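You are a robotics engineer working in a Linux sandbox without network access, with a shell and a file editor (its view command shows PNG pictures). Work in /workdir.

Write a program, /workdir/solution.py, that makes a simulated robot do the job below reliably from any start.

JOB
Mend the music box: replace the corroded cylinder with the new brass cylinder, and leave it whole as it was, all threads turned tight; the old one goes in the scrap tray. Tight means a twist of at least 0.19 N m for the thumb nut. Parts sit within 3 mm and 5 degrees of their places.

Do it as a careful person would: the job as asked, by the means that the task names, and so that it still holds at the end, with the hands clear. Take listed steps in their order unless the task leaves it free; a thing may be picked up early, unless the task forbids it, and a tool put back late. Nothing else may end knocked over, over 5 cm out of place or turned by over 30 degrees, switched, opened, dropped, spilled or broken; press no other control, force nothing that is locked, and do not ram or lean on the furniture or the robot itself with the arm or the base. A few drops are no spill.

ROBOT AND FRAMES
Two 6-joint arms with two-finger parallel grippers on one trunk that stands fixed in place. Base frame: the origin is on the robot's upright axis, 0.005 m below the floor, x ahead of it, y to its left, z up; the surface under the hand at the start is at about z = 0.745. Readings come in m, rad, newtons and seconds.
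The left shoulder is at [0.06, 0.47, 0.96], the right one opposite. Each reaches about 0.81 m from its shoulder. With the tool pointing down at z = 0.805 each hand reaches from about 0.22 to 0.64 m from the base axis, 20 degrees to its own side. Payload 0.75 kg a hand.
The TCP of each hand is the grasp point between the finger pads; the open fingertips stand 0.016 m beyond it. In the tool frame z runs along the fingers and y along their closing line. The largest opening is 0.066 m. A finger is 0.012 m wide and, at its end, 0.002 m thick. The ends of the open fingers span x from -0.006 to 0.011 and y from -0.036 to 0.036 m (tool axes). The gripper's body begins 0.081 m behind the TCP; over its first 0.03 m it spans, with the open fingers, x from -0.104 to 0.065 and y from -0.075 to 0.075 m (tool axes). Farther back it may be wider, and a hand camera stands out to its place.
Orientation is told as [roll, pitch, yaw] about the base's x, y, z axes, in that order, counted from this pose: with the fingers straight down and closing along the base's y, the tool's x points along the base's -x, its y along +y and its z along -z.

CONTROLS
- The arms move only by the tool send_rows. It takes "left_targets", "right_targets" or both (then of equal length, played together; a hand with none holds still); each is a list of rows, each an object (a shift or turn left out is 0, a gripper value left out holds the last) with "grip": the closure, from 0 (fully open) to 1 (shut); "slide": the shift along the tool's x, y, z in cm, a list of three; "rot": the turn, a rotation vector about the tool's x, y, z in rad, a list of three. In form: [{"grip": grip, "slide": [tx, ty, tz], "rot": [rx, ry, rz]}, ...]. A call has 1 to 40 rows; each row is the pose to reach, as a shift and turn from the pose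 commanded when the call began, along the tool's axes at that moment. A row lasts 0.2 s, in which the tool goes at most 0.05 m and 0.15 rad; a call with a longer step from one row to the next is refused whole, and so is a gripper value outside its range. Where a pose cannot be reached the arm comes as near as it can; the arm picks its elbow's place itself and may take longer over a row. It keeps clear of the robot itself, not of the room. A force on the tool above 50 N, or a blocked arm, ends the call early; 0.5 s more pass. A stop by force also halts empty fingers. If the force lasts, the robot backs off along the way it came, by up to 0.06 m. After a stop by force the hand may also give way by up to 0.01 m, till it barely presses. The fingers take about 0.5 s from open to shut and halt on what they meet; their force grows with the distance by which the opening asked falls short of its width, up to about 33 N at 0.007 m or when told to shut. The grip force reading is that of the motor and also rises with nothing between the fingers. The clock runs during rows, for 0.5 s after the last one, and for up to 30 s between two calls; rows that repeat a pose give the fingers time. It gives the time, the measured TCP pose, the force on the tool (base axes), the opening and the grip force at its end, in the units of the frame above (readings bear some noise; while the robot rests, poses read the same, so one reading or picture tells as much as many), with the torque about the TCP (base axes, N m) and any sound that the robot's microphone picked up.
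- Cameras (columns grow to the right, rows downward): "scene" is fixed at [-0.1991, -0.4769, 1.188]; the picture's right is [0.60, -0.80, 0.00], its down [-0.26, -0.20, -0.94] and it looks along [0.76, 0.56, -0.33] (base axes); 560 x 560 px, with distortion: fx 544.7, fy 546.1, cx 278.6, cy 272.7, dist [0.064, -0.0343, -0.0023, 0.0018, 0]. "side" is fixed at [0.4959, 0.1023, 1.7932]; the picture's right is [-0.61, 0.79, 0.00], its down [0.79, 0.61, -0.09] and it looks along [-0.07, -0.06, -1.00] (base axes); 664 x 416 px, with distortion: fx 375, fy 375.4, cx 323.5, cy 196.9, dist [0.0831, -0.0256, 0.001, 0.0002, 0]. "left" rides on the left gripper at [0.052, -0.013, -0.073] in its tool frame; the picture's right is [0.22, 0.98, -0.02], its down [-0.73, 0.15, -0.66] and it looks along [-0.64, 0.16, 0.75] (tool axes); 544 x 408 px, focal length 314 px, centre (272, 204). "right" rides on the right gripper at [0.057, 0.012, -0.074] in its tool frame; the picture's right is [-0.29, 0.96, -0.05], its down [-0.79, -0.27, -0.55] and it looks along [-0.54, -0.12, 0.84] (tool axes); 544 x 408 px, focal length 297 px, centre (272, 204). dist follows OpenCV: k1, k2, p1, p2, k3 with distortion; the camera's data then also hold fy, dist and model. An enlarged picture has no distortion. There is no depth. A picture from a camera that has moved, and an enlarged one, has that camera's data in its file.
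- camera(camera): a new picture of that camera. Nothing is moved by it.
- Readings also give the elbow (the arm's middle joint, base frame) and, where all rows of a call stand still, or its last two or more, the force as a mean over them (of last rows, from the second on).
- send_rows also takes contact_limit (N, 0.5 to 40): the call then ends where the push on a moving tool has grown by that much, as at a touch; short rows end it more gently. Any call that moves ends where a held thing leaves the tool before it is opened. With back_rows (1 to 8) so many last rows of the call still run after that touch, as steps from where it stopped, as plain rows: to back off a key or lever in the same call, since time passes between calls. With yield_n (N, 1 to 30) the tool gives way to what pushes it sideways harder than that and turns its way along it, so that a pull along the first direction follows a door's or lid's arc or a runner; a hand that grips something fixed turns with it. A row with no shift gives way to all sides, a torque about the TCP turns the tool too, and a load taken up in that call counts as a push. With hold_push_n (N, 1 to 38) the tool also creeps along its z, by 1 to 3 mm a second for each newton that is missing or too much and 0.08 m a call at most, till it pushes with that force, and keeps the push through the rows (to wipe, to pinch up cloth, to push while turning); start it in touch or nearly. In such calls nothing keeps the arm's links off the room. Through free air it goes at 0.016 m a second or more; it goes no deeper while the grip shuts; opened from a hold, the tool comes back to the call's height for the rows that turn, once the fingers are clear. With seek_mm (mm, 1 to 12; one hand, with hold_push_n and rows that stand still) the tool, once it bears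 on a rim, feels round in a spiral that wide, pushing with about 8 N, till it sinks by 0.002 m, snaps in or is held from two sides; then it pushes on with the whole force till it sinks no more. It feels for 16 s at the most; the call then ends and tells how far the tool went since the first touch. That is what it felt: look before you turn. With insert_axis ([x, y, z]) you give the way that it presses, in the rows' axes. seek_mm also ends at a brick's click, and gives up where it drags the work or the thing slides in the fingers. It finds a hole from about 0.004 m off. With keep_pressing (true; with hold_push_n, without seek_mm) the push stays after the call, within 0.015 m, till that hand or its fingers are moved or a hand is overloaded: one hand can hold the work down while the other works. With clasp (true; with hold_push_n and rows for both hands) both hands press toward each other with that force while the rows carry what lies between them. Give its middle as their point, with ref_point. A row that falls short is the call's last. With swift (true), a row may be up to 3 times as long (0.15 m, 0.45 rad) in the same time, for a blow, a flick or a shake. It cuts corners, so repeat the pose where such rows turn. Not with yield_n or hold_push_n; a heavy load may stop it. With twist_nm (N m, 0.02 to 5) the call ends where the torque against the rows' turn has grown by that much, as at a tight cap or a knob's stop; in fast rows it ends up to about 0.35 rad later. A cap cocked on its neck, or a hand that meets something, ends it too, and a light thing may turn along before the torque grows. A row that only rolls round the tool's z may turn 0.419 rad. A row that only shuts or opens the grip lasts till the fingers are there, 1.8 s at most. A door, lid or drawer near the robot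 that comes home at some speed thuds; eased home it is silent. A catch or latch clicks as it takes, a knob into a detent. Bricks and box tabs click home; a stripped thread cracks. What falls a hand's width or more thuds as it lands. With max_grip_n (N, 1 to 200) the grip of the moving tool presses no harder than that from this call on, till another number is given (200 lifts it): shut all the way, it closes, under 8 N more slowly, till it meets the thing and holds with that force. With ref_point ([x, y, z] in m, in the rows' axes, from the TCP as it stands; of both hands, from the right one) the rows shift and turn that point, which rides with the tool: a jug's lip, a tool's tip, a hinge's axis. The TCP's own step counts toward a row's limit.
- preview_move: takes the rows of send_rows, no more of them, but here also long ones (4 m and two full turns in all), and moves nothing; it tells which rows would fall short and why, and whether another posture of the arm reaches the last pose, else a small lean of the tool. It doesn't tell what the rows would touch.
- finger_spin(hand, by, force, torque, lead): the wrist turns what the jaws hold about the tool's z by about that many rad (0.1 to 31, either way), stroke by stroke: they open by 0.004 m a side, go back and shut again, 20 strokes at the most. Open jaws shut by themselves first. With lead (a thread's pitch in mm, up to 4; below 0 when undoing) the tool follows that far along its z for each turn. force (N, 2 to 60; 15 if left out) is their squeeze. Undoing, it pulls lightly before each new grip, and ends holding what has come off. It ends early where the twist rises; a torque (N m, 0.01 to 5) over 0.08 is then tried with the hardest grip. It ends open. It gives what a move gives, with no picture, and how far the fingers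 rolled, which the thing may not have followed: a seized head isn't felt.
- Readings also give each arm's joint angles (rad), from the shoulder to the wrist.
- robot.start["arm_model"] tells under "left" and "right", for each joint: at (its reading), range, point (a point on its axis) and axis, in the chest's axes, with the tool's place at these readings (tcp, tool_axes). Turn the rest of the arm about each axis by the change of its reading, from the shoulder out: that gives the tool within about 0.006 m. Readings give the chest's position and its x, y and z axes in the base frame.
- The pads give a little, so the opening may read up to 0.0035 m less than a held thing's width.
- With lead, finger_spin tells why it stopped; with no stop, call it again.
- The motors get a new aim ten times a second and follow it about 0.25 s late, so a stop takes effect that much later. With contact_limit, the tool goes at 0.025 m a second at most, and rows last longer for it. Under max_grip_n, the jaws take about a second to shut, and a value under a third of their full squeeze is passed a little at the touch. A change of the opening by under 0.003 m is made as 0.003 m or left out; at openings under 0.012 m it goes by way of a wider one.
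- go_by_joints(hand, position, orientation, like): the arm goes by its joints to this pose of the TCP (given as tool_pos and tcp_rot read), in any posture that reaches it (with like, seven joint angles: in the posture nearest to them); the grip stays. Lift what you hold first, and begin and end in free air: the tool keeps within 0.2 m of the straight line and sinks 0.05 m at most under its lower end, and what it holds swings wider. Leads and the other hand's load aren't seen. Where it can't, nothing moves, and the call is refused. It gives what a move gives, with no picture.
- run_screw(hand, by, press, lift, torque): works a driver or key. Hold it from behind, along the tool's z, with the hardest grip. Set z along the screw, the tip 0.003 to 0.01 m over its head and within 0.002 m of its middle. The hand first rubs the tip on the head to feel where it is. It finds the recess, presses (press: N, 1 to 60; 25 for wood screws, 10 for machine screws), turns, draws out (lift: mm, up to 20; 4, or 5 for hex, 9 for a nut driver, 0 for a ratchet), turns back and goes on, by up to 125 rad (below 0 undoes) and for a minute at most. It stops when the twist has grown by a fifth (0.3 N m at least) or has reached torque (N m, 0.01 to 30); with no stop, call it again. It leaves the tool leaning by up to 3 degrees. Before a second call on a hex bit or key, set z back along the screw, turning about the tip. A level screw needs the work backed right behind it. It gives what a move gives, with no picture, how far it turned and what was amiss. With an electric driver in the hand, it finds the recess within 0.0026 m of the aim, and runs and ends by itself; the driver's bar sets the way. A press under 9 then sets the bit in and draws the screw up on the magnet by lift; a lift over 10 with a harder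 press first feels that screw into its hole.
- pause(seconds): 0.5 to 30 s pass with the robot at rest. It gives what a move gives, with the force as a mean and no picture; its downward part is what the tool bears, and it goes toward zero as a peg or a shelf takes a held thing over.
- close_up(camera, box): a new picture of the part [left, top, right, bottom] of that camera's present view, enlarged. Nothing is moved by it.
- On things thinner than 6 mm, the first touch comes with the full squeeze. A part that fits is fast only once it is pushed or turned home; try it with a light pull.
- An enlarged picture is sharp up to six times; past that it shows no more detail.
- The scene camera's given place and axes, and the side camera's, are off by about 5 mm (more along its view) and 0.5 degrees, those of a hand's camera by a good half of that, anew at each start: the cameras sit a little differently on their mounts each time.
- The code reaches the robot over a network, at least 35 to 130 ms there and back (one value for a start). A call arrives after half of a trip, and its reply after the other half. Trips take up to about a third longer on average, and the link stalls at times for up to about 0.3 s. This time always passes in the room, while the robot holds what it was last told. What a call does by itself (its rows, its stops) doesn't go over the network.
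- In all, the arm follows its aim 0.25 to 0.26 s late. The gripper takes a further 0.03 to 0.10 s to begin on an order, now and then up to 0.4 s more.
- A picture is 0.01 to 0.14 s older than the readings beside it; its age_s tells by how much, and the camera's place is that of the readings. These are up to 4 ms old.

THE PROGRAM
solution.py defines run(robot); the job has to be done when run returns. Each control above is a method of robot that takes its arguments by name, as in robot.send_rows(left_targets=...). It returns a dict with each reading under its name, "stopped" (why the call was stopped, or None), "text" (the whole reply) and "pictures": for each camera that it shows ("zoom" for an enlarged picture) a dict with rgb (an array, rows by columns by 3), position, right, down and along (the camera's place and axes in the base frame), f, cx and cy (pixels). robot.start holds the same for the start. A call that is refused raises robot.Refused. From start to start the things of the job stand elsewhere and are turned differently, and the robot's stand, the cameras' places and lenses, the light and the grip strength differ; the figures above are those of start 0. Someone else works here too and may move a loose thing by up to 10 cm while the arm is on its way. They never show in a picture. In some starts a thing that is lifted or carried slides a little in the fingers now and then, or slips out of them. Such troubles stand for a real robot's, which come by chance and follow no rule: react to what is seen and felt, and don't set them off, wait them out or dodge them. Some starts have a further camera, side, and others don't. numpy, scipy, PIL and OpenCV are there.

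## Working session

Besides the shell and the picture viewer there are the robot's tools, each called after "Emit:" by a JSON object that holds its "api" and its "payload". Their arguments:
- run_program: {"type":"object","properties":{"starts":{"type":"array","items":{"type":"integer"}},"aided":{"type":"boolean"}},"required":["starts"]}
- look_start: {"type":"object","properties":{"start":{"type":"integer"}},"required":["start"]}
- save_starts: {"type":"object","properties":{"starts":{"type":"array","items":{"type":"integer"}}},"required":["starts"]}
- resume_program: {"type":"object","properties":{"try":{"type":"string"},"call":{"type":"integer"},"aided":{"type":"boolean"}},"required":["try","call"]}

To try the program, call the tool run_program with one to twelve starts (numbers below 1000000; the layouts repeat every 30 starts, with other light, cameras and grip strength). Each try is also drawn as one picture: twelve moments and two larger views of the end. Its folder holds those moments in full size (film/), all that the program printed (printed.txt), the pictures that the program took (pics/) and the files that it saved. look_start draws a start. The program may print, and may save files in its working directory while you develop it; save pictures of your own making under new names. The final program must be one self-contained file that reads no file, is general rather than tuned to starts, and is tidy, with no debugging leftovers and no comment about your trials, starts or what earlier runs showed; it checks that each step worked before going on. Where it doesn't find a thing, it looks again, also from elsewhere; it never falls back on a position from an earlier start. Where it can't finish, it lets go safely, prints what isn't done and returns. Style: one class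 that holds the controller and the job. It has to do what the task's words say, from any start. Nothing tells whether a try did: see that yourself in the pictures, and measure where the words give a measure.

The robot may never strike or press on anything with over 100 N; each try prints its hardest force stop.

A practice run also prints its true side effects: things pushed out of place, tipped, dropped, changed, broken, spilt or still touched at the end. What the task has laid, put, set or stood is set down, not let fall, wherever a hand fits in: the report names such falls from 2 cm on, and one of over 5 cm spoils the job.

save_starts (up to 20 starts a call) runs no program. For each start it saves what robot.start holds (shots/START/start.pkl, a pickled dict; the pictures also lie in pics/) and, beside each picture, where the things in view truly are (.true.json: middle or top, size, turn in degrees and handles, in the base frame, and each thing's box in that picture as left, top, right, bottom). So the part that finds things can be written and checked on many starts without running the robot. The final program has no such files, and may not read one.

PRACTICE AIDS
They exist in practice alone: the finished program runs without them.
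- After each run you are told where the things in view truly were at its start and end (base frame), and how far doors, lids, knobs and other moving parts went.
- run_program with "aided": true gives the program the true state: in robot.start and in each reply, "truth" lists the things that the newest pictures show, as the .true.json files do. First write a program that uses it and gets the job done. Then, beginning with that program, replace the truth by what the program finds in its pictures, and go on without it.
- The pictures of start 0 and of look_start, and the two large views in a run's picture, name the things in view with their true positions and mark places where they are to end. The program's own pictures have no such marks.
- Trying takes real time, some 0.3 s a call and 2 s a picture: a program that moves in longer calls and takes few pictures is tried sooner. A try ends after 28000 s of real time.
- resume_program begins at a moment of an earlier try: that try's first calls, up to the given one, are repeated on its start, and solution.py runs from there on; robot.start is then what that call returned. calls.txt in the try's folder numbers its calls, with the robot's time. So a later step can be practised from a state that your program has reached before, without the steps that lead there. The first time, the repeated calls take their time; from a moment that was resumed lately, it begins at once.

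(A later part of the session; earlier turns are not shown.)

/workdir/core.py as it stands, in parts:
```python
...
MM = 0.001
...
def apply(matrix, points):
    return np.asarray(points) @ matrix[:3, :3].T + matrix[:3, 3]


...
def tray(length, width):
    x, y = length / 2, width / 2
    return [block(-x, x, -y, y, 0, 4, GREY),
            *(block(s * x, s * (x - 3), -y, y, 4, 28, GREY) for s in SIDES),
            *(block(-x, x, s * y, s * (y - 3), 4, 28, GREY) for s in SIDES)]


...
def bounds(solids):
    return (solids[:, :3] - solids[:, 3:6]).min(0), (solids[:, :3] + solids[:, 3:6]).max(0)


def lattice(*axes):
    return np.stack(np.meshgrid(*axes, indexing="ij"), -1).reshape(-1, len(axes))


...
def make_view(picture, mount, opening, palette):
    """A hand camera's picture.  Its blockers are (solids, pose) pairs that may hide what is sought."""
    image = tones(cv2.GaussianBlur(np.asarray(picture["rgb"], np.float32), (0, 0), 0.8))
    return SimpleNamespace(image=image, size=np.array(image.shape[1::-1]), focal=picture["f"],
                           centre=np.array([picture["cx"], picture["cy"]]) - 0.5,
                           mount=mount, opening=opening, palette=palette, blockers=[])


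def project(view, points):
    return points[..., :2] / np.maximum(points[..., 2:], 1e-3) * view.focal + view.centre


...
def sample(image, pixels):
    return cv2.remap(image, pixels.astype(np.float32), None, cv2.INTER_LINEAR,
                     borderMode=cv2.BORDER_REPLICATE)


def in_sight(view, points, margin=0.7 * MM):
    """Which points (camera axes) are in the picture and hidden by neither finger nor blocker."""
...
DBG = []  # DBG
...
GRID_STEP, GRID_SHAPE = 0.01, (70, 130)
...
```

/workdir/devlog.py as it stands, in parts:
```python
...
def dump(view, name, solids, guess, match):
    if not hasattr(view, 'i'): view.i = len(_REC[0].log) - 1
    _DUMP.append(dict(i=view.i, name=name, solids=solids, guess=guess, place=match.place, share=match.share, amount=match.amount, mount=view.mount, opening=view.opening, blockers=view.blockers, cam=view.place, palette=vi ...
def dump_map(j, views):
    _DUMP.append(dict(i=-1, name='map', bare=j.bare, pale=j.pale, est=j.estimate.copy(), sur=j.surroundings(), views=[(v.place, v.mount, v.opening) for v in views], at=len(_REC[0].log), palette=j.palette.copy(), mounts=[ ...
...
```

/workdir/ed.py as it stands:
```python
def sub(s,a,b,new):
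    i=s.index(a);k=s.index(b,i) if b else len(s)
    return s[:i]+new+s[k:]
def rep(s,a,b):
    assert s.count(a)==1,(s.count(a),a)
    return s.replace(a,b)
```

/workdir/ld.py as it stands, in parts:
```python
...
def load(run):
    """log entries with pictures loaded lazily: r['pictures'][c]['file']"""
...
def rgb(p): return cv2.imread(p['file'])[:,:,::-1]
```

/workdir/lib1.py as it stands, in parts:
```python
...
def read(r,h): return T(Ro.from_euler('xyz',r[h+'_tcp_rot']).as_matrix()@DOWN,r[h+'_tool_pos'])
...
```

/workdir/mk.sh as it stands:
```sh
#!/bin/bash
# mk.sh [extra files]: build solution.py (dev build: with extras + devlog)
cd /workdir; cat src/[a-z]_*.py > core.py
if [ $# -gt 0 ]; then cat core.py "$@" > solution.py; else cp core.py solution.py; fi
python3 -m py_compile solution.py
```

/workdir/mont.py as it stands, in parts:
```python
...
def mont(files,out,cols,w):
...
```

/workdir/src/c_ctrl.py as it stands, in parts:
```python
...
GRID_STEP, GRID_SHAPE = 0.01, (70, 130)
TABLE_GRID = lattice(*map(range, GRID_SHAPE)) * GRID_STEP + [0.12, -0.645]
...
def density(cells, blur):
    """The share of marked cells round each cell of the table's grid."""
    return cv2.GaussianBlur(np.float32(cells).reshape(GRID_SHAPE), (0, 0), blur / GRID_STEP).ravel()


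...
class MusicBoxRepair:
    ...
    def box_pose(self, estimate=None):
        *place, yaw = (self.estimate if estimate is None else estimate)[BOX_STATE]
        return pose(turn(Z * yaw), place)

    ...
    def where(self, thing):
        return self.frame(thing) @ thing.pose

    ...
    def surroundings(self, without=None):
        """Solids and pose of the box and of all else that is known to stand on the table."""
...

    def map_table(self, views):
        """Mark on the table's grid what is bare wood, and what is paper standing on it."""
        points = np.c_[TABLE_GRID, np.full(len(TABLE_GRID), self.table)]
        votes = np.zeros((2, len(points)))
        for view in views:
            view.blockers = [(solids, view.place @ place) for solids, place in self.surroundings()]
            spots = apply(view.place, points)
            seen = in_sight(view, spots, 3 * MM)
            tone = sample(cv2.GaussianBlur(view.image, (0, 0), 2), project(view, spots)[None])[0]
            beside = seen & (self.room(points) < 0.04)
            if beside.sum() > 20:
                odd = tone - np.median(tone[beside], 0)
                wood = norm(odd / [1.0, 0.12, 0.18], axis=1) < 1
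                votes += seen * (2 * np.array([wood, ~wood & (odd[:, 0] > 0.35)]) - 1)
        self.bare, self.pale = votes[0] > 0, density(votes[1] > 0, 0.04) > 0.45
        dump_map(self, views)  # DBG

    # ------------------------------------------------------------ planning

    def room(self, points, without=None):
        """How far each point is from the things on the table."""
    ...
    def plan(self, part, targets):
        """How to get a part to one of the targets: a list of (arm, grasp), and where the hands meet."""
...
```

```bash
cd /workdir && sed -n 481,960p src/c_ctrl.py
```

```text
            beside = seen & (self.room(points) < 0.04)
            if beside.sum() > 20:
                odd = tone - np.median(tone[beside], 0)
                wood = norm(odd / [1.0, 0.12, 0.18], axis=1) < 1
                votes += seen * (2 * np.array([wood, ~wood & (odd[:, 0] > 0.35)]) - 1)
        self.bare, self.pale = votes[0] > 0, density(votes[1] > 0, 0.04) > 0.45
        dump_map(self, views)  # DBG

    # ------------------------------------------------------------ planning

    def room(self, points, without=None):
        """How far each point is from the things on the table."""
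        nearest = np.inf
        for solids, place in self.surroundings(without):
            offsets = apply(inv(place), points)[:, None] - solids[:, :3]
            offsets[..., :2] = abs(offsets[..., :2])
            nearest = np.minimum(nearest, norm(np.maximum(offsets - solids[:, 3:6], 0), axis=2).min(1))
        return nearest

    def strain(self, arm, goal, part, clearance=4 * MM):
        """How awkward a pose of the tool is: infinite if it is out of reach or in the way of things."""
        length = stretch(arm, goal)
        if not 0.22 < length < FULL_STRETCH - 0.01:
            return np.inf
        angles, hand = inverse(arm, goal), apply(goal, HAND)
        room = min(self.room(hand, part).min(), hand[:, 2].min() - self.table, hand[:, 0].min() - BODY_FRONT)
        margin = min((angles - arm.limits[:, 0]).min(), (arm.limits[:, 1] - angles).min(), angles[4])
        if margin < 0.2 or room < clearance:
            return np.inf
        return ((max(0, length - 0.52) / 0.03) ** 2 + (norm(goal[:2, 2]) / 0.3) ** 2
                + max(0, 0.7 - margin) + max(0, 0.02 - room) / 0.01)

    def grasps(self, part):
        """The ways to hold a part: the tool's pose in its axes, the width, the offset along it."""
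        leans = np.arange(0.2, 0.71, 0.1) if part in self.nuts else np.arange(-0.3, 0.61, 0.1)
        return [SimpleNamespace(tool=pinch(np.array(place) * self.scale * MM, spin, lean),
                                width=width * self.scale * MM, along=place[0])
                for place, spin, width in part.holds for lean in leans]

    def turnings(self, arm, part, place):
        """The poses in which a part may as well be at a place, given that it is round."""
        if part is self.bridge:
            return [place]
        if part in self.nuts:
            return [pose(turn(Z * (heading(place[:3, 3] - arm.shoulder) + spin)), place[:3, 3])
                    for spin in NUT_SPINS]
        across = np.cross(Z, place[:3, 0]) / norm(place[:2, 0])
        place = pose(np.c_[place[:3, 0], across, np.cross(place[:3, 0], across)], place[:3, 3])
        return [place @ pose(turn(X * roll)) for roll in (0, -0.12, 0.12)]

    def easiest(self, arm, part, tool, places):
        """Of these poses of a part, the one that strains least with the tool so in its axes."""
        return min(((self.strain(arm, place @ tool, part) + 0.01 * rank, place)
                    for rank, place in enumerate(places)), key=lambda each: each[0])

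    def in_tray(self):
        return [self.tray.pose @ pose(turn(Z * spin), Z * (4 + 15 * self.scale) * MM) for spin in (0, np.pi)]

    def meeting(self, arm, spin):
        """The cylinder's pose where it changes hands, rolled towards this arm."""
        roll = -arm.side * np.sign(np.cos(spin))
        return pose(turn(Z * spin) @ turn(X * roll), [0.33, 0, self.table + 0.2])

    def choose_grasp(self, arm, part, *stops, along=None):
        """The grasp that serves best at all stops, each a list of poses that would do: strain, grasp."""
        return min(((sum(self.easiest(arm, part, grasp.tool, places)[0] for places in stops)
                     + abs(grasp.along) / 20 + grasp.width / 0.03, grasp)
                    for grasp in self.grasps(part) if along in (None, grasp.along)), key=lambda each: each[0])

    def plan(self, part, targets):
        """How to get a part to one of the targets: a list of (arm, grasp), and where the hands meet."""
        def there(arm, places):
            return [each for place in places for each in self.turnings(arm, part, place)]

        plans = []
        for arm in self.arms:
            strain, grasp = self.choose_grasp(arm, part, there(arm, [self.where(part)]), there(arm, targets))
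            plans.append((strain, [(arm, grasp)], None))
        if part.holds is CYLINDER_HOLDS and min(plan[0] for plan in plans) > 12:
            for giver, taker in (self.arms, self.arms[::-1]):
                for spin, along in lattice([0, np.pi], [-19, 19]):
                    give = self.choose_grasp(giver, part, there(giver, [self.where(part)]),
                                             [self.meeting(giver, spin)], along=along)
                    take = self.choose_grasp(taker, part, there(taker, targets),
                                             [self.meeting(taker, spin)], along=-along)
                    plans.append((give[0] + take[0] - 8, [(giver, give[1]), (taker, take[1])], spin))
        strain, hands, spin = min(plans, key=lambda plan: plan[0])
        print('plan', part.name, '%.1f' % strain, [(a.name, g.along, round(g.width * 1e3), F(gap(pose(POINTING_DOWN), g.tool))) for a, g in hands], spin)  # DBG
        if strain == np.inf:
            raise Trouble(f"the {part.name} is out of reach")
        return hands, spin

    def resting_place(self, arm, part, tool):
        """A pose on bare table, clear of everything, in which the arm can lay a part down."""
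        low, high = bounds(self.solids(part))
        outline = lattice(*(np.linspace(a, b, int((b - a) / 0.02) + 2) for a, b in zip(low[:2], high[:2])), [0])
        clear, far = (distance_transform_edt(np.pad(cells.reshape(GRID_SHAPE), 1), GRID_STEP)[1:-1, 1:-1]
                      for cells in (self.bare, ~self.pale))

        def at(field, points):
            return map_coordinates(field, np.moveaxis(points[..., :2] - TABLE_GRID[0], -1, 0) / GRID_STEP, order=1)

        spots = np.c_[TABLE_GRID, np.full(len(TABLE_GRID), self.table - low[2])][clear.ravel() > 0.03]
        spins = NUT_SPINS if part in self.nuts else np.arange(0, 6.2, np.pi / 8)
        places = np.array([pose(turn(Z * (heading(spot - arm.shoulder) + spin)), spot)
                           for spot in spots for spin in spins]).reshape(-1, 4, 4)
        places = places[[0.3 < stretch(arm, place @ tool) < EASY_STRETCH for place in places]]
        feet = outline @ places[:, :3, :3].transpose(0, 2, 1) + places[:, None, :3, 3]
        edge = np.minimum(at(clear, feet).min(1), at(far, (places @ tool)[:, :3, 3]) - 0.08)
        merit = np.minimum(edge, 0.05) - 0.08 * norm(places[:, :3, 3] - self.box_pose()[:3, 3], axis=1)
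        for index in np.argsort(-merit):
            goal = places[index] @ tool
            if (edge[index] > 0.015 and self.room(feet[index], part).min() > min(edge[index], 0.045) - 0.005
                    and self.strain(arm, goal, part, 0.018) < np.inf):
                print('rest', part.name, places[index][:3, 3], 'edge %.3f' % edge[index])  # DBG
                return places[index]
        raise Trouble(f"there is no room to lay the {part.name} down")

    # ------------------------------------------------------------ handling

    def close_on(self, arm, part, width):
        self.grip(arm, 0)
        print('   grip %.1f of %.1f' % (self.opening(arm) / MM, width / MM))  # DBG
        if not -4 * MM < self.opening(arm) - width < 2.5 * MM:
            raise Trouble(f"the fingers missed the {part.name}")
        arm.held_width = self.opening(arm)

    def let_go(self, arm):
        self.relax(arm)
        self.grip(arm, arm.held_width + 0.016)

    def check_load(self, arm, view, wide=True):
        """Make sure of the load and measure how it lies in the fingers."""
        doubt = [3 * MM] * 3 + [0.08] * 3 if wide else [MM, MM, 2 * MM] + [0.04] * 3
        if self.opening(arm) < arm.held_width - 5 * MM or not self.see(view, arm.load, doubt, wide, least=0.25):
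            raise Trouble(f"the {arm.load.name} has slipped")

    def pick(self, part, arm, grasp):
        def goal():
            return self.easiest(arm, part, grasp.tool, self.turnings(arm, part, self.where(part)))[1] @ grasp.tool

        print('pick', part.name)  # DBG
        self.fly(arm, shift(0.035 * Z) @ goal(), grasp.width + 0.018)
        for height in (0.004, 0):
            view = self.look(arm)
            if part.seated:
                self.see_box(view)
            if not self.see(view, part, [(0.7 if part.seated else 3) * MM] * 3 + [0.01] * 3, not part.seated):
                raise Trouble(f"the {part.name} isn't where it was")
            if height:
                self.travel(arm, shift(height * Z) @ goal(), 0.006)
        self.settle(arm, goal())
        self.close_on(arm, part, grasp.width)
        self.reassign(part, arm)
        part.pose[1, 3] = inv(grasp.tool)[1, 3]
        self.travel(arm, shift(0.03 * Z) @ self.tool_pose(arm), 0.003)
        self.check_load(arm, self.look(arm))

    def hand_over(self, giver, taker, grasp, spin):
        def goal():
            place, wanted = self.where(part), self.meeting(taker, spin)
            return place @ pose(turn(X * gap(np.eye(4), inv(place) @ wanted)[3])) @ grasp.tool

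        part = giver.load
        print('hand over', part.name)  # DBG
        self.fly(giver, self.meeting(giver, spin) @ inv(part.pose))
        self.relax(giver)
        self.check_load(giver, self.look(giver))
        self.fly(taker, goal() @ shift([0.04, 0, -0.1]), FULL_OPENING, alone=False)
        for doubt, back in ((0.012, 0.04), (0.004, 0.004), (0.002, 0)):
            if not self.see(self.look(taker), part, [doubt] * 3 + [0.001, 4 * doubt, 4 * doubt], wide=doubt > 0.01):
                raise Trouble(f"the {taker.name} hand doesn't see the {part.name}")
            if back:
                self.travel(taker, goal() @ shift(-back * Z), 0.008, grasp.width + 0.02)
        self.settle(taker, goal())
        rolled = goal() @ inv(grasp.tool)
        self.close_on(taker, part, grasp.width)
        self.reassign(part, taker)
        part.pose = inv(self.tool_pose(taker)) @ rolled
        part.pose[1, 3] = 0
        self.let_go(giver)
        self.travel(giver, self.tool_pose(giver) @ shift(-0.09 * Z), 0.01)
        self.park(giver)
        self.check_load(taker, self.look(taker))

    def set_down(self, arm, place):
        """Lay the load on the table or in the tray."""
        part = arm.load
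        print('set down', part.name)  # DBG
        self.fly(arm, shift(0.04 * Z) @ place @ inv(part.pose))
        self.check_load(arm, self.look(arm))
        goal = place @ inv(part.pose)
        self.travel(arm, shift(0.014 * Z) @ goal, 0.006)
        if not self.lower(arm, shift(-0.012 * Z) @ goal) or self.height(arm) > goal[2, 3] + 0.009:
            raise Trouble(f"the {part.name} doesn't come to rest where it should")
        print('   rests', F(gap(place, self.where(part))))  # DBG
        self.reassign(part)
        part.pose = levelled(part.pose)
        self.let_go(arm)
        self.travel(arm, shift(0.035 * Z) @ self.tool_pose(arm), 0.006)

    def fit(self, arm):
        """Put the load in its seat, feeling round for it if it lands on the rim."""
        part = arm.load
        print('fit', part.name)  # DBG
        clear, home, slack = np.multiply((19, 5, 3.5) if part in self.nuts else (24, 0, 2.5) if part is self.bridge
                                         else (14, 0, 2.5), self.scale * MM)
        turning = inv(self.seat_pose(part)) @ self.easiest(
            arm, part, inv(part.pose), self.turnings(arm, part, self.seat_pose(part)))[1]

        def goal(height, aside=(0, 0)):
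            return self.seat_pose(part) @ shift([*aside, height]) @ turning @ inv(part.pose)

        def watch(wide=False):
            view = self.look(arm)
            self.see_box(view)
            self.check_load(arm, view, wide)

        self.fly(arm, goal(clear + 0.02))
        watch(wide=True)
        for peck in range(14):
            aside = 0.8 * MM * np.sqrt(max(0, peck - 1)) * np.array([np.cos(2.4 * peck), np.sin(2.4 * peck)])
            self.travel(arm, goal(clear, aside), 0.004)
            watch()
            self.settle(arm, goal(clear, aside), 0.5 * MM)
            self.lower(arm, goal(home - 2 * MM, aside))
            self.relax(arm)
            watch()
            error = gap(np.eye(4), inv(self.seat_pose(part)) @ self.where(part) @ inv(turning))
            print('!  peck' if peck else '   peck', part.name, peck, F(error))  # DBG
            if error[2] < home + slack and norm(error[:2]) < 3 * MM:
                break
        else:
            raise Trouble(f"the {part.name} doesn't go into its seat")
        self.reassign(part, seated=True)
        part.pose = shift(Z * home)
        self.let_go(arm)
        self.travel(arm, shift(0.03 * Z) @ self.tool_pose(arm), 0.006)

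    def fetch(self, part, targets):
        """Get a part into a hand that reaches one of the targets, and tell which."""
        if not self.bearer(part):
            part.route = self.plan(part, targets)
            self.pick(part, *part.route[0][0])
        (taker, grasp), spin = part.route[0][-1], part.route[1]
        if self.bearer(part) is not taker:
            self.hand_over(self.bearer(part), taker, grasp, spin)
        return taker

    # ------------------------------------------------------------ turning the nuts

    def plan_strokes(self, nut):
        """Which arm turns a nut, at what lean, and how far its hand can swing to either side."""
        home = self.seat_pose(nut)
        arm = self.nearest_arm(home)
        plans = [SimpleNamespace(arm=arm, nut=nut, home=home, lean=lean) for lean in np.arange(0.2, 0.71, 0.05)]
        for plan in plans:
            plan.swing = max([0] + [spin for spin in np.arange(0.1, 2.0, 0.05)
                                    if stretch(arm, self.on_nut(plan, spin)) < LONG_STRETCH])
        plan = max(plans, key=lambda plan: plan.swing - 0.6 * plan.lean)
        print('strokes', nut.name, arm.name, 'lean %.2f swing %.2f' % (plan.lean, plan.swing))  # DBG
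        if plan.swing < 0.3:
            raise Trouble(f"the {nut.name} is out of reach")
        return plan

    def on_nut(self, plan, spin, height=0.0):
        place = apply(self.seat_pose(plan.nut), Z * (plan.nut.pose[2, 3] + 12 * self.scale * MM + height))
        return pinch(place, heading(place - plan.arm.shoulder) + spin, plan.lean)

    def swing_to(self, plan, spin, offset, pace):
        """Swing the leaning hand round the nut's axis, off its place by offset(spin)."""
        spins = np.linspace(plan.spin, spin, max(2, int(np.ceil(abs(spin - plan.spin) / pace))) + 1)
        self.follow(plan.arm, [shift(offset(each)) @ self.on_nut(plan, each) for each in spins[1:]])
        plan.spin = spin

    def see_nut(self, plan):
        """Measure how high the nut stands on its stud."""
        view = self.look(plan.arm)
        self.see_box(view)
        if not self.see(view, plan.nut, [0.3 * MM, 0.3 * MM, 4 * MM] + [0.001] * 3):
            raise Trouble(f"the {plan.nut.name} isn't on its stud")
        plan.nut.pose = shift(Z * plan.nut.pose[2, 3])
        return plan.nut.pose[2, 3]

    def reach_round(self, plan, spin):
        self.fly(plan.arm, self.on_nut(plan, spin, 0.035), 0.044)
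        self.see_nut(plan)
        self.travel(plan.arm, self.on_nut(plan, spin, 3 * MM), 0.006)
        plan.spin = spin

    def regrip(self, plan, spin):
        """Swing the open hand back and take the nut anew.  Tells how high it stands."""
        self.swing_to(plan, spin, lambda _: 2 * MM * Z, 0.12)
        height = self.see_nut(plan)
        self.settle(plan.arm, self.on_nut(plan, spin), 0.9 * MM)
        self.close_on(plan.arm, plan.nut, NUT_HOLDS[0][2] * self.scale * MM)
        plan.start, plan.level = spin, self.height(plan.arm) - self.on_nut(plan, spin)[2, 3]
        return height

    def twist(self, plan, by, press):
        """Turn the held nut, bearing down on it.  Tells the torque against that.

        Strokes drag the box a little, so each is bent slightly towards where the box first stood.
        """
        strayed = (plan.home - self.seat_pose(plan.nut))[:3, 3] * [1, 1, 0]
        bend = strayed / max(2, norm(strayed) / (2 * MM)) / (2 * plan.swing)
        self.swing_to(plan, plan.spin + by, lambda spin: Z * (plan.level - press) + bend * abs(spin - plan.start), 0.08)
        torque = -np.sign(by) * self.reading(plan.arm, "wrist_torque")[2]
        print('      twist %.2f %.2f' % (plan.spin, torque), 'fz %.0f w %.1f' % (self.reading(plan.arm, 'contact_force')[2], self.opening(plan.arm) / MM), F(gap(self.tool_pose(plan.arm), self.on_nut(plan, plan.spin))))  # DBG
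        return torque

    def unscrew(self, nut):
        """Turn a nut anticlockwise until it climbs no more."""
        plan, heights = self.plan_strokes(nut), []
        self.reach_round(plan, -plan.swing)
        idle = int(np.ceil(1.3 * np.pi / plan.swing))
        while len(heights) <= idle or heights[-1] - heights[-1 - idle] > 0.5 * MM or heights[-1] < 2.5 * MM:
            if len(heights) * plan.swing > 12 * np.pi:
                raise Trouble(f"the {nut.name} doesn't come off")
            heights.append(self.regrip(plan, -plan.swing))
            if len(heights) == 1:
                while plan.spin < plan.swing - 0.1 and (self.twist(plan, 0.08, 6 * MM) > 0.12
                                                        or plan.spin < 0.2 - plan.swing):
                    pass
            self.twist(plan, plan.swing - plan.spin, MM)
            self.let_go(plan.arm)
        print('   heights', (np.array(heights) / MM).round(1))  # DBG

    def tighten(self, plan, drag):
        """Turn a nut that bears in small steps, while the torque still grows.  Tells the torque reached."""
        self.regrip(plan, 0.3)
        torques = [0, 0]
        while plan.spin > -0.3 and min(torques[-2:]) < TIGHT:
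            torques.append(self.twist(plan, -0.025, 6 * MM) - drag)
            if len(torques) > 11 and np.mean(torques[-3:]) < np.mean(torques[-9:-6]) + 0.02:
                break
        self.let_go(plan.arm)
        print('!  tight', plan.nut.name[:5], 'drag %.2f reached %.2f height %.1f' % (drag, np.minimum(torques[1:], torques[:-1]).max(), plan.nut.pose[2, 3] / MM), len(torques))  # DBG
        return np.minimum(torques[1:], torques[:-1]).max()

    def screw_down(self, nut):
        """Run a nut down its stud until it bears, then turn it tight."""
        plan, torques = self.plan_strokes(nut), [0]
        self.reach_round(plan, plan.swing)
        for _ in range(int(9 * np.pi / plan.swing)):
            self.regrip(plan, plan.swing)
            bears = False
            while plan.spin > 0.1 - plan.swing and not bears:
                torques.append(self.twist(plan, -min(0.2, plan.spin + plan.swing), 1.5 * MM))
                drag = np.clip(np.median(torques), 0, 0.08)
                bears = torques[-1] > drag + SNUG
            self.let_go(plan.arm)
            reached = self.tighten(plan, drag) if bears else 0
            if reached > SNUG:
                nut.tight = reached > ENOUGH
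                return

    # ------------------------------------------------------------ the steps, and how to tell that they are done

    def take_off(self, part):
        if not self.bearer(part):
            if part in self.nuts and part.seated:
                self.unscrew(part)
            self.map_table(self.survey())
        arm = self.fetch(part, [self.where(part)])
        self.set_down(arm, self.resting_place(arm, part, inv(part.pose)))

    def is_off(self, part):
        place = self.where(part)
        return not self.bearer(part) and place[2, 3] < self.table + 0.015

    def scrap(self, part):
        arm = self.fetch(part, self.in_tray())
        self.locate(self.tray, arm)
        places = [each for place in self.in_tray() for each in self.turnings(arm, part, place)]
        self.set_down(arm, self.easiest(arm, part, inv(part.pose), places)[1])

    def is_scrapped(self, part):
        self.locate(self.tray)
        ends = apply(inv(self.tray.pose) @ self.where(part), np.outer(SIDES, 0.06 * X))
        return not self.bearer(part) and (abs(ends) < [0.1, 0.05, 0.032]).all()

    def put_in(self, part):
        self.fit(self.fetch(part, [self.seat_pose(part)]))

    def is_in(self, part):
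        ends = np.outer(SIDES, 0.07 * X) * (part not in self.nuts)
        print('   is_in', part.name, part.seated, F(gap(np.eye(4), part.pose)))  # DBG
        return part.seated and norm((apply(part.pose, ends) - ends) * [1, 1, 0.75], axis=1).max() < 3 * MM

    def fasten(self, nut):
        if not nut.seated:
            self.put_in(nut)
        self.screw_down(nut)

    def is_fast(self, nut):
        return nut.tight and self.is_in(nut)

    # ------------------------------------------------------------ the job

    def get_clear(self, arm):
        """After trouble: note a lost load, draw the hand back and park it, so that its aim is known again."""
        part = arm.load
        if part and self.opening(arm) < arm.held_width - 5 * MM:
            self.reassign(part, seated=True)
            if norm(part.pose[:2, 3]) < 0.01:
                part.pose = shift(Z * 5 * MM * (part in self.nuts))
            else:
                self.reassign(part)
        if not arm.load:
            self.grip(arm, max(self.opening(arm), arm.held_width) + 0.016)
        back = Z if arm.load else -arm.command[:3, 2]
        self.send(arm, [reachable(arm, shift(0.06 * back) @ arm.command, FULL_STRETCH - 0.01)], rows_each=10)
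        self.park(arm)

    def get_ready(self):
        """Make up for whatever is missing before a step: clear hands, cameras, the things' places."""
        for arm in sorted(self.arms, key=lambda arm: arm.load is not None):
            if self.troubled and not arm.parked:
                self.get_clear(arm)
        self.troubled = False
        for arm in self.arms:
            if not arm.calibrated:
                self.park(arm)
                self.calibrate_camera(arm)
        if not self.box_found:
            self.find_box()
        for thing in self.things:
            if thing.pose is None:
                self.locate(thing)

    def achieve(self, act, is_done, part):
        """Work at a step until a fresh look shows that it is done.  Tells whether it is."""
        for _ in range(7):
            try:
                self.get_ready()
                self.locate(part)
                if is_done(part):
                    return True
                print('STEP', act.__name__, part.name, '@', len(self.robot.log))  # DBG
                act(part)
            except (Trouble, self.robot.Refused) as trouble:
                print(f"Trouble: {trouble}")
                print('!  @', len(self.robot.log), act.__name__, part.name)  # DBG
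                self.troubled = True
        return False

    def withdraw(self):
        """Lay down what a hand still holds, and park both arms."""
        for arm in 3 * self.arms:
            try:
                if self.troubled and not arm.parked:
                    self.get_clear(arm)
                if arm.load:
                    self.set_down(arm, self.resting_place(arm, arm.load, inv(arm.load.pose)))
                self.park(arm)
            except (Trouble, self.robot.Refused):
                self.troubled = True

    def repair(self):
        steps = [(self.take_off, self.is_off, part) for part in (*self.nuts, self.bridge)]
        steps += [(self.scrap, self.is_scrapped, self.old)]
        steps += [(self.put_in, self.is_in, part) for part in (self.new, self.bridge)]
        steps += [(self.fasten, self.is_fast, nut) for nut in self.nuts]
        while steps and self.achieve(*steps[0]):
            del steps[0]
        self.withdraw()
        for act, _, part in steps:
            print(f"Not done: {act.__name__.replace('_', ' ')} the {part.name}")


def run(robot):
    MusicBoxRepair(robot).repair()
```

```bash
cd /workdir && cat ld.py ov.py mont.py ed.py e11.py && ls runs | tr '\n' ' ' && for s in 35 37 40 41; do echo == $s; grep -E "sighting|search|tone" runs/015_start$s/out.txt | head -30; done
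```

```text
import pickle,glob,cv2,numpy as np,json
def load(run):
    """log entries with pictures loaded lazily: r['pictures'][c]['file']"""
    L=pickle.load(open(f'runs/{run}/log.pkl','rb'))
    fs=sorted(glob.glob(f'runs/{run}/pics/*.png'),key=lambda f:int(f.split('/')[-1].split('_')[0]))
    js={}
    for f in fs:
        j=json.load(open(f[:-4]+'.json')); js.setdefault((tuple(j['position']),j['f'],j['cx'],j['age_s']),[]).append(f)
    for n,kw,r,t in L:
        for c,p in r['pictures'].items():
            l=js.get((tuple(p['position']),p['f'],p['cx'],p['age_s']))
            p['file']=l.pop(0) if l else None
    return L
def views(run):
    L=load(run);out=[];last=None
    for i,(n,kw,r,t) in enumerate(L):
        if 'left_tool_pos' in r:last=r
        if n in('close_up','camera') and r['pictures']:
            p=list(r['pictures'].values())[0]
            out.append(dict(i=i,cam=kw['camera'],pic=p,read=last,kind=n,truth=r.get('truth'),box=kw.get('box')))
    return L,out
def rgb(p): return cv2.imread(p['file'])[:,:,::-1]
"""ov.py run out cols w idx...   overlay of dumped alignments (idx = call numbers); 'list' lists them"""
import sys,pickle
from core import *
from ld import *
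from mont import mont
def dview(L,d):
    n,kw,r,t=L[d['i']];p=list(r['pictures'].values())[0]
    im=rgb(p);v=make_view({**p,'rgb':im},d['mount'],d['opening'],d.get('palette',tones(COLOURS)));v.blockers=d['blockers'];v.place=d['cam'];v.rgb=im;v.truth=r.get('truth')
    return v
def draw(im,v,solids,place,col,s):
    pts=visible_edges(v,place,solids)[0]
    for x,y in project(v,apply(place,pts)): cv2.circle(im,(int((x+.5)*s*4),int((y+.5)*s*4)),4,col,-1,cv2.LINE_AA,2)
def over(L,D,i,s=2,guess=True):
    im=None;txt=str(i)
    for d in D:
        if d['i']!=i: continue
        v=dview(L,d)
        if im is None: im=cv2.resize(v.rgb[:,:,::-1],None,fx=s,fy=s,interpolation=cv2.INTER_CUBIC)
        if guess: draw(im,v,d['solids'],d['guess'],(0,0,255),s)
        draw(im,v,d['solids'],d['place'],(0,255,0) if d['name']=='box' else (255,255,0),s)
        txt+=' %s %.2f/%d'%(d['name'][:6],d['share'],d['amount'])
    if im is None:
        im=cv2.resize(rgb(list(L[i][2]['pictures'].values())[0])[:,:,::-1],None,fx=s,fy=s)
    cv2.putText(im,txt,(5,25),0,0.8,(0,255,255),2)
    return im
if __name__=='__main__':
    run=sys.argv[1];L=load(run);D=pickle.load(open(f'runs/{run}/dump.pkl','rb'))
    if sys.argv[2]=='list':
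        print(' '.join('%d:%s%.2f'%(d['i'],d['name'][:3],d['share']) for d in D if d['i']>=0 and d['name']!='box'))
    else: mont([over(L,D,int(i),guess=False) for i in sys.argv[5:]],sys.argv[2],int(sys.argv[3]),int(sys.argv[4]))
import sys,cv2,numpy as np
def mont(files,out,cols,w):
    ims=[]
    for f in files:
        im=cv2.imread(f) if isinstance(f,str) else f
        if im is None: continue
        s=w/im.shape[1]
        im=cv2.resize(im,None,fx=s,fy=s,interpolation=cv2.INTER_AREA if s<1 else cv2.INTER_CUBIC)
        if isinstance(f,str): cv2.putText(im,f[-32:],(3,12),0,0.4,(0,255,255),1)
        ims.append(im)
    h=max(i.shape[0] for i in ims)
    rows=(len(ims)+cols-1)//cols
    M=np.zeros((rows*h,cols*w,3),np.uint8)
    for i,im in enumerate(ims):
        M[i//cols*h:i//cols*h+im.shape[0],i%cols*w:i%cols*w+min(w,im.shape[1])]=im[:,:w]
    cv2.imwrite(out,M)
if __name__=='__main__':
    mont(sys.argv[4:],sys.argv[1],int(sys.argv[2]),int(sys.argv[3]))
def sub(s,a,b,new):
    i=s.index(a);k=s.index(b,i) if b else len(s)
    return s[:i]+new+s[k:]
def rep(s,a,b):
    assert s.count(a)==1,(s.count(a),a)
    return s.replace(a,b)

def run(robot):
    j=MusicBoxRepair(robot)
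    for _ in range(3):
        try: j.get_ready();break
        except Trouble as t: print('Trouble',t);j.troubled=True
    j.map_table(j.survey());T={}
    for n,kw,r,t in robot.log: T.update({t['name']:t for t in r.get('truth') or []})
    b=T['music box'];D=pose(turn(Z*np.radians(b['yaw'])),[*b['centre'][:2],b['foot_top_z'][0]])@inv(j.box_pose())
    for th in(j.new,j.tray):
        t=T[th.name];P=D@th.pose
        print('!',th.name[:5],((P[:3,3]-t['centre'])*1e3).round(),round(wrap(np.degrees(heading(P[:3,0]))-t['yaw'],180)),round(t['size'][1]/t['size'][0]*210),th.model[0][4]*2)
002_start0 003_start0 004_start0 004_start3 004_start8 005_start1 005_start3 005_start9 006_start1 006_start3 006_start5 007_start1 007_start3 007_start5 008_start1 008_start3 008_start5 009_start1 009_start13 009_start17 009_start3 009_start9 010_start13 011_start0 011_start1 011_start12 011_start4 012_start30 012_start31 012_start32 012_start33 012_start34 012_start35 012_start36 012_start37 012_start38 012_start39 013_start13 013_start3 014_start34 014_start37 014_start42 015_start35 015_start37 015_start40 015_start41 015_start44 015_start45 015_start46 015_start47 015_start48 015_start49 == 35
   sighting 8.60 [430.4 -162.2 747.2|4.0 -1.6 -147.1]
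   sighting 0.57 [491.6 -171.9 751.7|0.4 -0.4 121.5]
   tone [4.6344 0.1585 0.4777]
   tone [4.7982 0.145  0.4794]
   tone [4.7035 0.1587 0.4755]
   tone [4.7172 0.1668 0.4266]
   tone [4.7598 0.1674 0.42  ]
   tone [4.8315 0.1569 0.4116]
   search brass cylinder @ 60
   sighting 2.55 [394.8 -474.5 760.8|1.2 -1.7 -108.5]
   sighting 0.65 [720.1 -361.6 767.8|-1.4 1.1 -103.9]
   sighting 0.62 [401.4 -443.3 764.2|-0.2 0.0 -108.3]
   sighting 0.59 [770.2 -369.4 783.0|0.3 0.2 -102.2]
   search scrap tray @ 85
   sighting 2.22 [533.5 82.5 729.5|-3.5 0.6 -90.6]
   sighting 0.67 [547.3 113.1 712.3|0.0 0.0 -88.5]
   sighting 0.47 [547.2 34.7 714.7|-0.2 0.3 -88.7]
   sighting 0.43 [292.8 380.9 758.4|-0.4 -0.5 -104.1]
== 37
   sighting 7.15 [435.3 16.8 723.6|2.8 -1.9 -100.6]
   sighting 6.76 [404.6 23.9 716.4|0.6 -0.0 -102.0]
   tone [4.3697 0.1091 0.481 ]
   tone [4.4217 0.1129 0.4864]
   tone [4.3723 0.1019 0.4666]
   tone [4.475  0.1102 0.485 ]
   tone [4.5204 0.0859 0.4456]
   tone [4.459  0.0968 0.4744]
   search brass cylinder @ 60
   sighting 1.29 [472.2 -222.0 767.5|-0.4 -0.4 -73.8]
   sighting 0.73 [380.1 256.8 765.2|2.2 -1.2 -67.3]
   sighting 0.34 [561.9 225.0 785.6|3.4 -2.6 -85.2]
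   sighting 0.34 [737.7 92.0 747.4|-1.8 0.3 -177.1]
   search scrap tray @ 83
   sighting 3.48 [452.7 285.5 753.8|1.4 -0.5 -67.2]
   sighting 1.25 [516.6 264.3 736.0|1.1 -1.1 -157.2]
   sighting 0.73 [489.7 357.2 730.5|0.8 0.2 -158.3]
   sighting 0.50 [815.1 -437.8 751.2|-0.3 0.3 7.6]
== 40
   sighting 6.88 [419.2 -169.8 763.5|-0.9 0.9 -33.8]
   sighting 5.24 [428.0 -129.3 770.4|1.2 0.3 -34.2]
   sighting 0.77 [453.2 -176.4 759.8|0.3 0.8 -30.3]
   sighting 0.30 [364.6 -145.5 761.3|-0.8 -0.3 -124.3]
   tone [4.5678 0.1545 0.2787]
   tone [4.4994 0.1368 0.2805]
   tone [4.5357 0.1504 0.2923]
   tone [4.6085 0.1382 0.262 ]
   tone [4.7851 0.1346 0.2511]
   tone [4.6387 0.1295 0.234 ]
   search brass cylinder @ 61
   sighting 2.78 [414.4 -393.4 783.0|-0.2 -0.8 -84.5]
   sighting 0.85 [432.9 -624.6 765.8|-0.4 1.2 -10.6]
   sighting 0.76 [427.8 -443.3 767.7|0.1 -0.2 -84.7]
   sighting 0.74 [422.4 -363.6 763.9|1.3 -0.7 -83.9]
   search scrap tray @ 86
   sighting 2.30 [526.1 102.7 721.9|-1.5 -2.4 -114.4]
   sighting 1.60 [492.0 63.7 765.7|-0.0 -2.0 -113.8]
   sighting 0.89 [588.0 131.2 723.3|-0.8 -1.1 -24.5]
   sighting 0.77 [823.2 -300.4 768.7|-0.1 0.0 176.5]
== 41
   sighting 7.45 [414.7 12.1 763.2|0.9 1.4 -62.1]
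   sighting 0.58 [431.2 -29.1 761.1|1.5 -0.5 -62.7]
   tone [4.4943 0.2209 0.3771]
   tone [4.5055 0.2321 0.3589]
   tone [4.4618 0.2167 0.3501]
   tone [4.5782 0.2153 0.3715]
   tone [4.5075 0.2227 0.3687]
   tone [4.5577 0.2138 0.3565]
   search brass cylinder @ 60
   sighting 2.76 [326.5 -277.2 780.3|-0.8 -2.0 -110.6]
   sighting 1.49 [304.9 -337.5 780.3|0.6 -0.5 -109.7]
   sighting 0.86 [340.3 -247.4 771.8|-0.1 -0.2 -110.0]
   sighting 0.84 [401.2 -478.9 776.6|-1.5 1.3 177.5]
   search scrap tray @ 83
   sighting 2.91 [393.4 267.6 755.1|1.2 -1.6 -85.2]
   sighting 0.97 [440.9 315.7 752.7|1.5 0.3 -176.5]
   sighting 0.80 [402.5 301.4 722.5|0.0 0.2 -85.2]
   sighting 0.72 [647.0 -540.4 757.2|-0.0 -0.0 -2.2]
```

```bash
cd /workdir && export OMP_NUM_THREADS=1 OPENBLAS_NUM_THREADS=1 && ./mk.sh devlog.py && cat > m1.py <<'EOF'
import sys,pickle
from core import *
from ld import *
from mont import mont
def maps(run):
    L=load(run);D=pickle.load(open(f'runs/{run}/dump.pkl','rb'))
    out=[]
    for d in D:
        if d['name']!='map': continue
        cams=[i for i in range(d['at']) if L[i][0]=='camera'][-6:]
        vs=[]
        for i,(place,mount,op) in zip(cams,d['views']):
            p=list(L[i][2]['pictures'].values())[0];im=rgb(p)
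            v=make_view({**p,'rgb':im},mount,op,d['palette']);v.place=place;v.rgb=im;vs.append(v)
        out.append((d,vs))
    return out
def rectify(d,v,step=0.0025):
    xs=np.arange(0.12,0.82,step);ys=np.arange(-0.645,0.655,step)
    P=lattice(xs,ys);P=np.c_[P,np.full(len(P),d['est'][26])]
    v.blockers=[]
    S=apply(v.place,P);seen=in_sight(v,S,3*MM).reshape(len(xs),len(ys))
    im=cv2.remap(v.rgb,project(v,S).reshape(len(xs),len(ys),2).astype(np.float32),None,cv2.INTER_LINEAR)
    return im,seen,(1/S[:,2]**4).reshape(seen.shape)
def mosaic(d,vs):
    R=[rectify(d,v) for v in vs]
    W=np.array([s*w for _,s,w in R]);k=W.argmax(0)
    M=np.take_along_axis(np.array([r[0] for r in R]),k[None,...,None],0)[0]*(W.max(0)>0)[...,None]
    return M.astype(np.uint8)
def show(M,masks):
    M=np.ascontiguousarray(M[:,:,::-1])
    for m,col in masks:
        m=cv2.resize(m.reshape(GRID_SHAPE).astype(np.uint8),M.shape[1::-1],interpolation=cv2.INTER_NEAREST)
        cs,_=cv2.findContours(m,cv2.RETR_LIST,cv2.CHAIN_APPROX_NONE);cv2.drawContours(M,cs,-1,col,1)
    return M[::-1,::-1].copy()
if __name__=='__main__':
    ims=[]
    for s in (35,37,40,41,44,45,46,47,48,49):
        d,vs=maps(f'015_start{s}')[-1]
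        im=show(mosaic(d,vs),[(d['bare'],(0,255,0)),(d['pale'],(0,0,255))]);cv2.putText(im,str(s),(5,20),0,0.6,(0,255,255),2);ims.append(im)
    mont(ims,'v/m.png',3,520)
EOF
python3 m1.py
```

```text
(no output)
```

View /workdir/v/m.png

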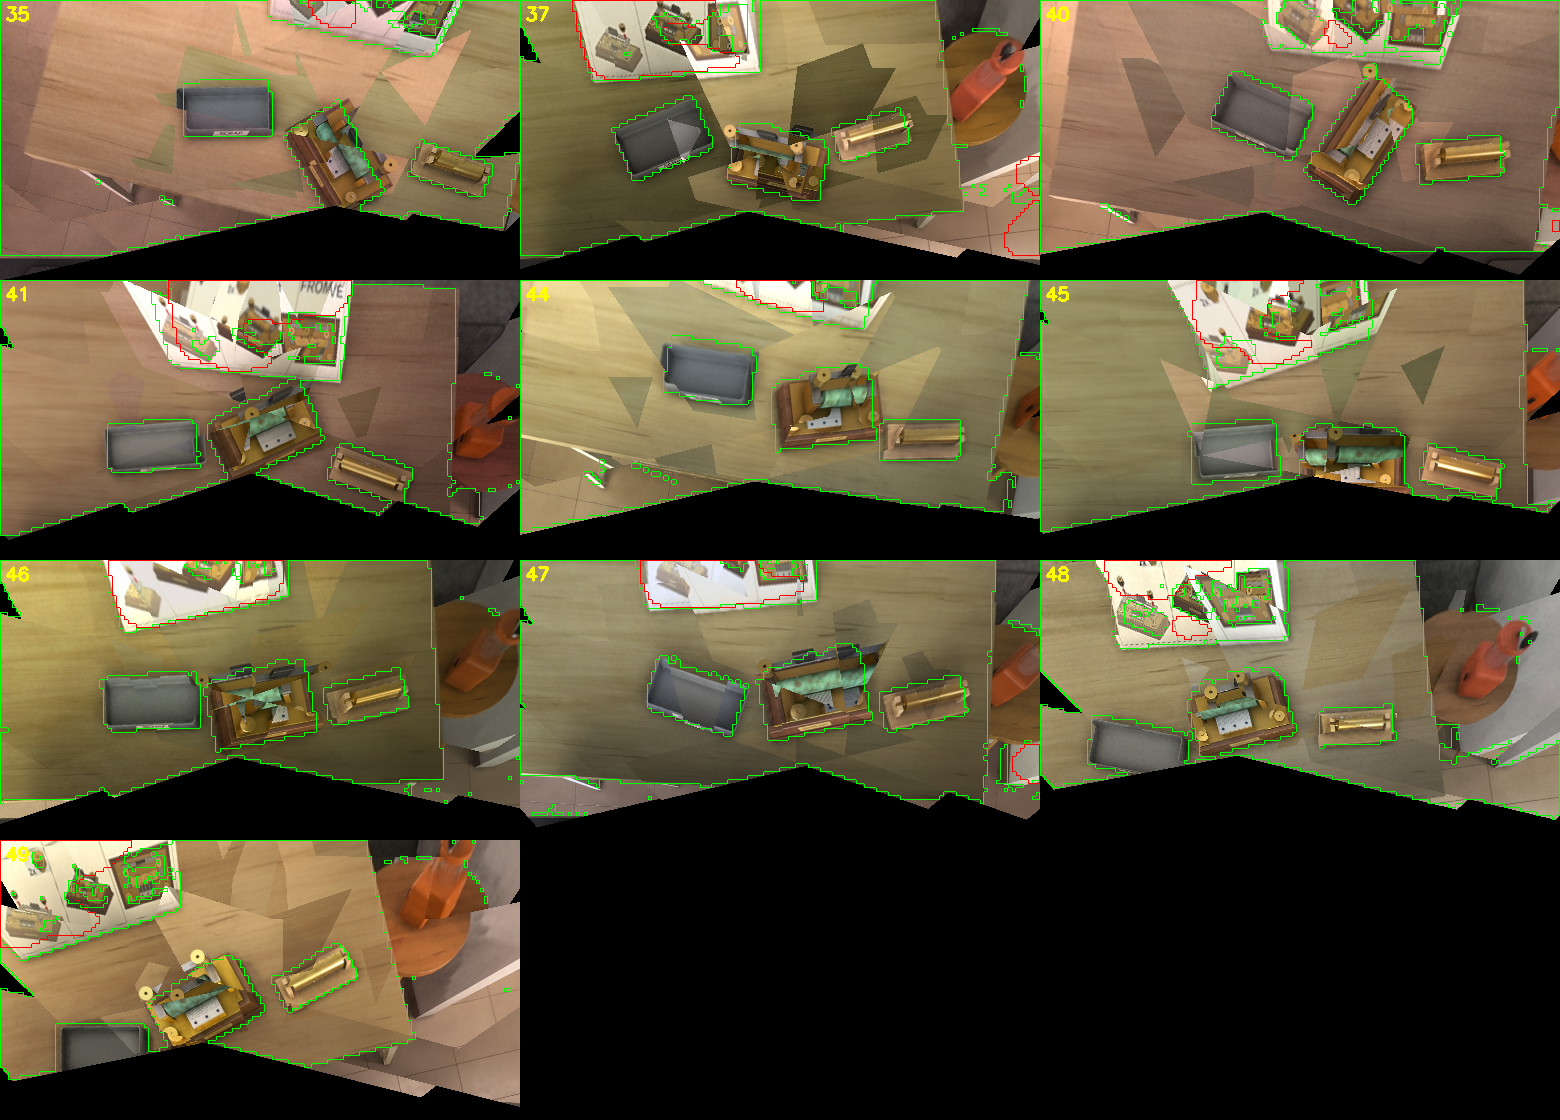

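```bash
cd /workdir && export OMP_NUM_THREADS=1 OPENBLAS_NUM_THREADS=1 && cat > /tmp/p.py <<'EOF'
from ed import *
s=open('src/c_ctrl.py').read()
s=sub(s,'    def map_table(self, views):','    # ------------------------------------------------------------ planning','''    def map_table(self, views):
        """Mark on the table's grid what looks like bare wood, and what is paper standing on it."""
        points = np.c_[TABLE_GRID, np.full(len(TABLE_GRID), self.table)]
        votes, white = np.zeros(len(points)), np.zeros(len(points), bool)
        for view in views:
            view.blockers = [(solids, view.place @ place) for solids, place in self.surroundings()]
            spots = apply(view.place, points)
            seen = in_sight(view, spots, 3 * MM)
            tone = sample(cv2.GaussianBlur(view.image, (0, 0), 2), project(view, spots)[None])[0]
            beside = seen & (self.room(points) < 0.04)
            if beside.sum() > 20:
                odd = tone - np.median(tone[beside], 0)
                votes += seen * np.sign(1 - norm(odd / [1.0, 0.12, 0.18], axis=1))
                white |= seen & (odd[:, 0] > 0.2) & (odd[:, 0] - 2 * odd[:, 2] > 0.6)
        self.bare, self.pale = votes > 0, density(white, 0.03) > 0.45
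        dump_map(self, views)  # DBG

''')
s=rep(s,'''    def resting_place(self, arm, part, tool):
        """A pose on bare table, clear of everything, in which the arm can lay a part down."""
''','''    def beyond_things(self, points):
        """How far points lie outside the ground among and behind the things, where no edge of the table is."""
        corners = np.concatenate([apply(place, lattice(*np.transpose(bounds(solids))))
                                  for solids, place in self.surroundings()])[:, :2]
        sides = ConvexHull(np.r_[corners, corners + [0.3, 0]]).equations
        return (points[..., :2] @ sides[:, :2].T + sides[:, 2]).max(-1, initial=0)

    def resting_place(self, arm, part, tool):
        """A pose on bare table, clear of everything and not tried before, in which the arm can lay a part down."""
''')
s=rep(s,'''        merit = np.minimum(edge, 0.05) - 0.08 * norm(places[:, :3, 3] - self.box_pose()[:3, 3], axis=1)
''','''        merit = (np.minimum(edge, 0.05) - 0.6 * self.beyond_things(feet).max(1)
                 - 0.08 * norm(places[:, :3, 3] - self.box_pose()[:3, 3], axis=1))
''')
s=rep(s,'''                return places[index]
''','''                self.bare &= norm(TABLE_GRID - places[index][:2, 3], axis=1) > GRID_STEP
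                return places[index]
''')
open('src/c_ctrl.py','w').write(s)
EOF
python3 /tmp/p.py 2>&1 || PYTHONPATH=. python3 /tmp/p.py; ./mk.sh devlog.py && cat > m2.py <<'EOF'
import core
from m1 import *
core.dump_map=lambda *a:None
core.F=lambda e:''
import io,contextlib
ims=[]
for s in (35,37,40,41,44,45,46,47,48,49):
    run=f'015_start{s}'
    d,vs=maps(run)[-1];L=load(run)
    j=MusicBoxRepair(SimpleNamespace(start=L[0][2]));j.estimate=d['est']
    j.new.pose=d['sur'][1][1];j.tray.pose=d['sur'][3][1]
    j.map_table(vs);bare=j.bare.copy()
    marks=np.zeros(len(TABLE_GRID),bool)
    for part in (*j.nuts,j.bridge):
        with contextlib.redirect_stdout(io.StringIO()):
            (arm,g),=j.plan(part,[j.where(part)])[0]
        P=j.resting_place(arm,part,g.tool);part.seated=False;part.pose=P
        S=j.solids(part);Q=apply(inv(P),np.c_[TABLE_GRID,np.full(len(TABLE_GRID),j.table)])
        marks|=(abs(Q[:,None,:2]-S[:,:2])<S[:,3:5]+0.002).all(2).any(1)
    im=show(mosaic(d,vs),[(bare,(0,255,0)),(j.pale,(0,0,255)),(marks,(255,255,0))]);cv2.putText(im,str(s),(5,20),0,0.6,(0,255,255),2);ims.append(im)
mont(ims,'v/m.png',3,520)
EOF
python3 m2.py
```

```text
rest left thumb nut [ 0.37       -0.045       0.73538785] edge 0.053
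rest right thumb nut [ 0.46       -0.315       0.73538785] edge 0.050
rest bridge [ 0.57       -0.355       0.73538785] edge 0.052
rest left thumb nut [0.37       0.195      0.73590904] edge 0.051
rest right thumb nut [ 0.58       -0.195       0.73590904] edge 0.054
rest bridge [ 0.65       -0.265       0.73590904] edge 0.032
rest left thumb nut [ 0.34       -0.245       0.74377779] edge 0.050
rest right thumb nut [ 0.53       -0.345       0.74377779] edge 0.050
rest bridge [ 0.6        -0.425       0.74377779] edge 0.041
rest left thumb nut [0.53       0.335      0.74622739] edge 0.051
rest right thumb nut [ 0.46       -0.245       0.74622739] edge 0.050
rest bridge [0.58       0.275      0.74622739] edge 0.015
rest left thumb nut [ 0.53       -0.295       0.72966211] edge 0.055
rest right thumb nut [ 0.6        -0.285       0.72966211] edge 0.054
rest bridge [ 0.6        -0.375       0.72966211] edge 0.056
rest left thumb nut [ 0.51       -0.135       0.74557394] edge 0.050
rest right thumb nut [ 0.51       -0.205       0.74557394] edge 0.051
rest bridge [ 0.52       -0.295       0.74557394] edge 0.052
rest left thumb nut [0.35      0.165     0.7248113] edge 0.034
rest right thumb nut [ 0.57      -0.175      0.7248113] edge 0.052
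rest bridge [0.35      0.295     0.7248113] edge 0.017
rest left thumb nut [ 0.57      -0.265      0.7381721] edge 0.050
rest right thumb nut [ 0.58      -0.335      0.7381721] edge 0.057
rest bridge [ 0.62      -0.395      0.7381721] edge 0.039
rest left thumb nut [0.46       0.345      0.74678326] edge 0.054
rest right thumb nut [0.47       0.415      0.74678326] edge 0.047
rest bridge [0.55       0.355      0.74678326] edge 0.021
rest left thumb nut [0.48      0.285     0.7454374] edge 0.050
rest right thumb nut [0.42      0.335     0.7454374] edge 0.050
rest bridge [0.5       0.415     0.7454374] edge 0.034
```

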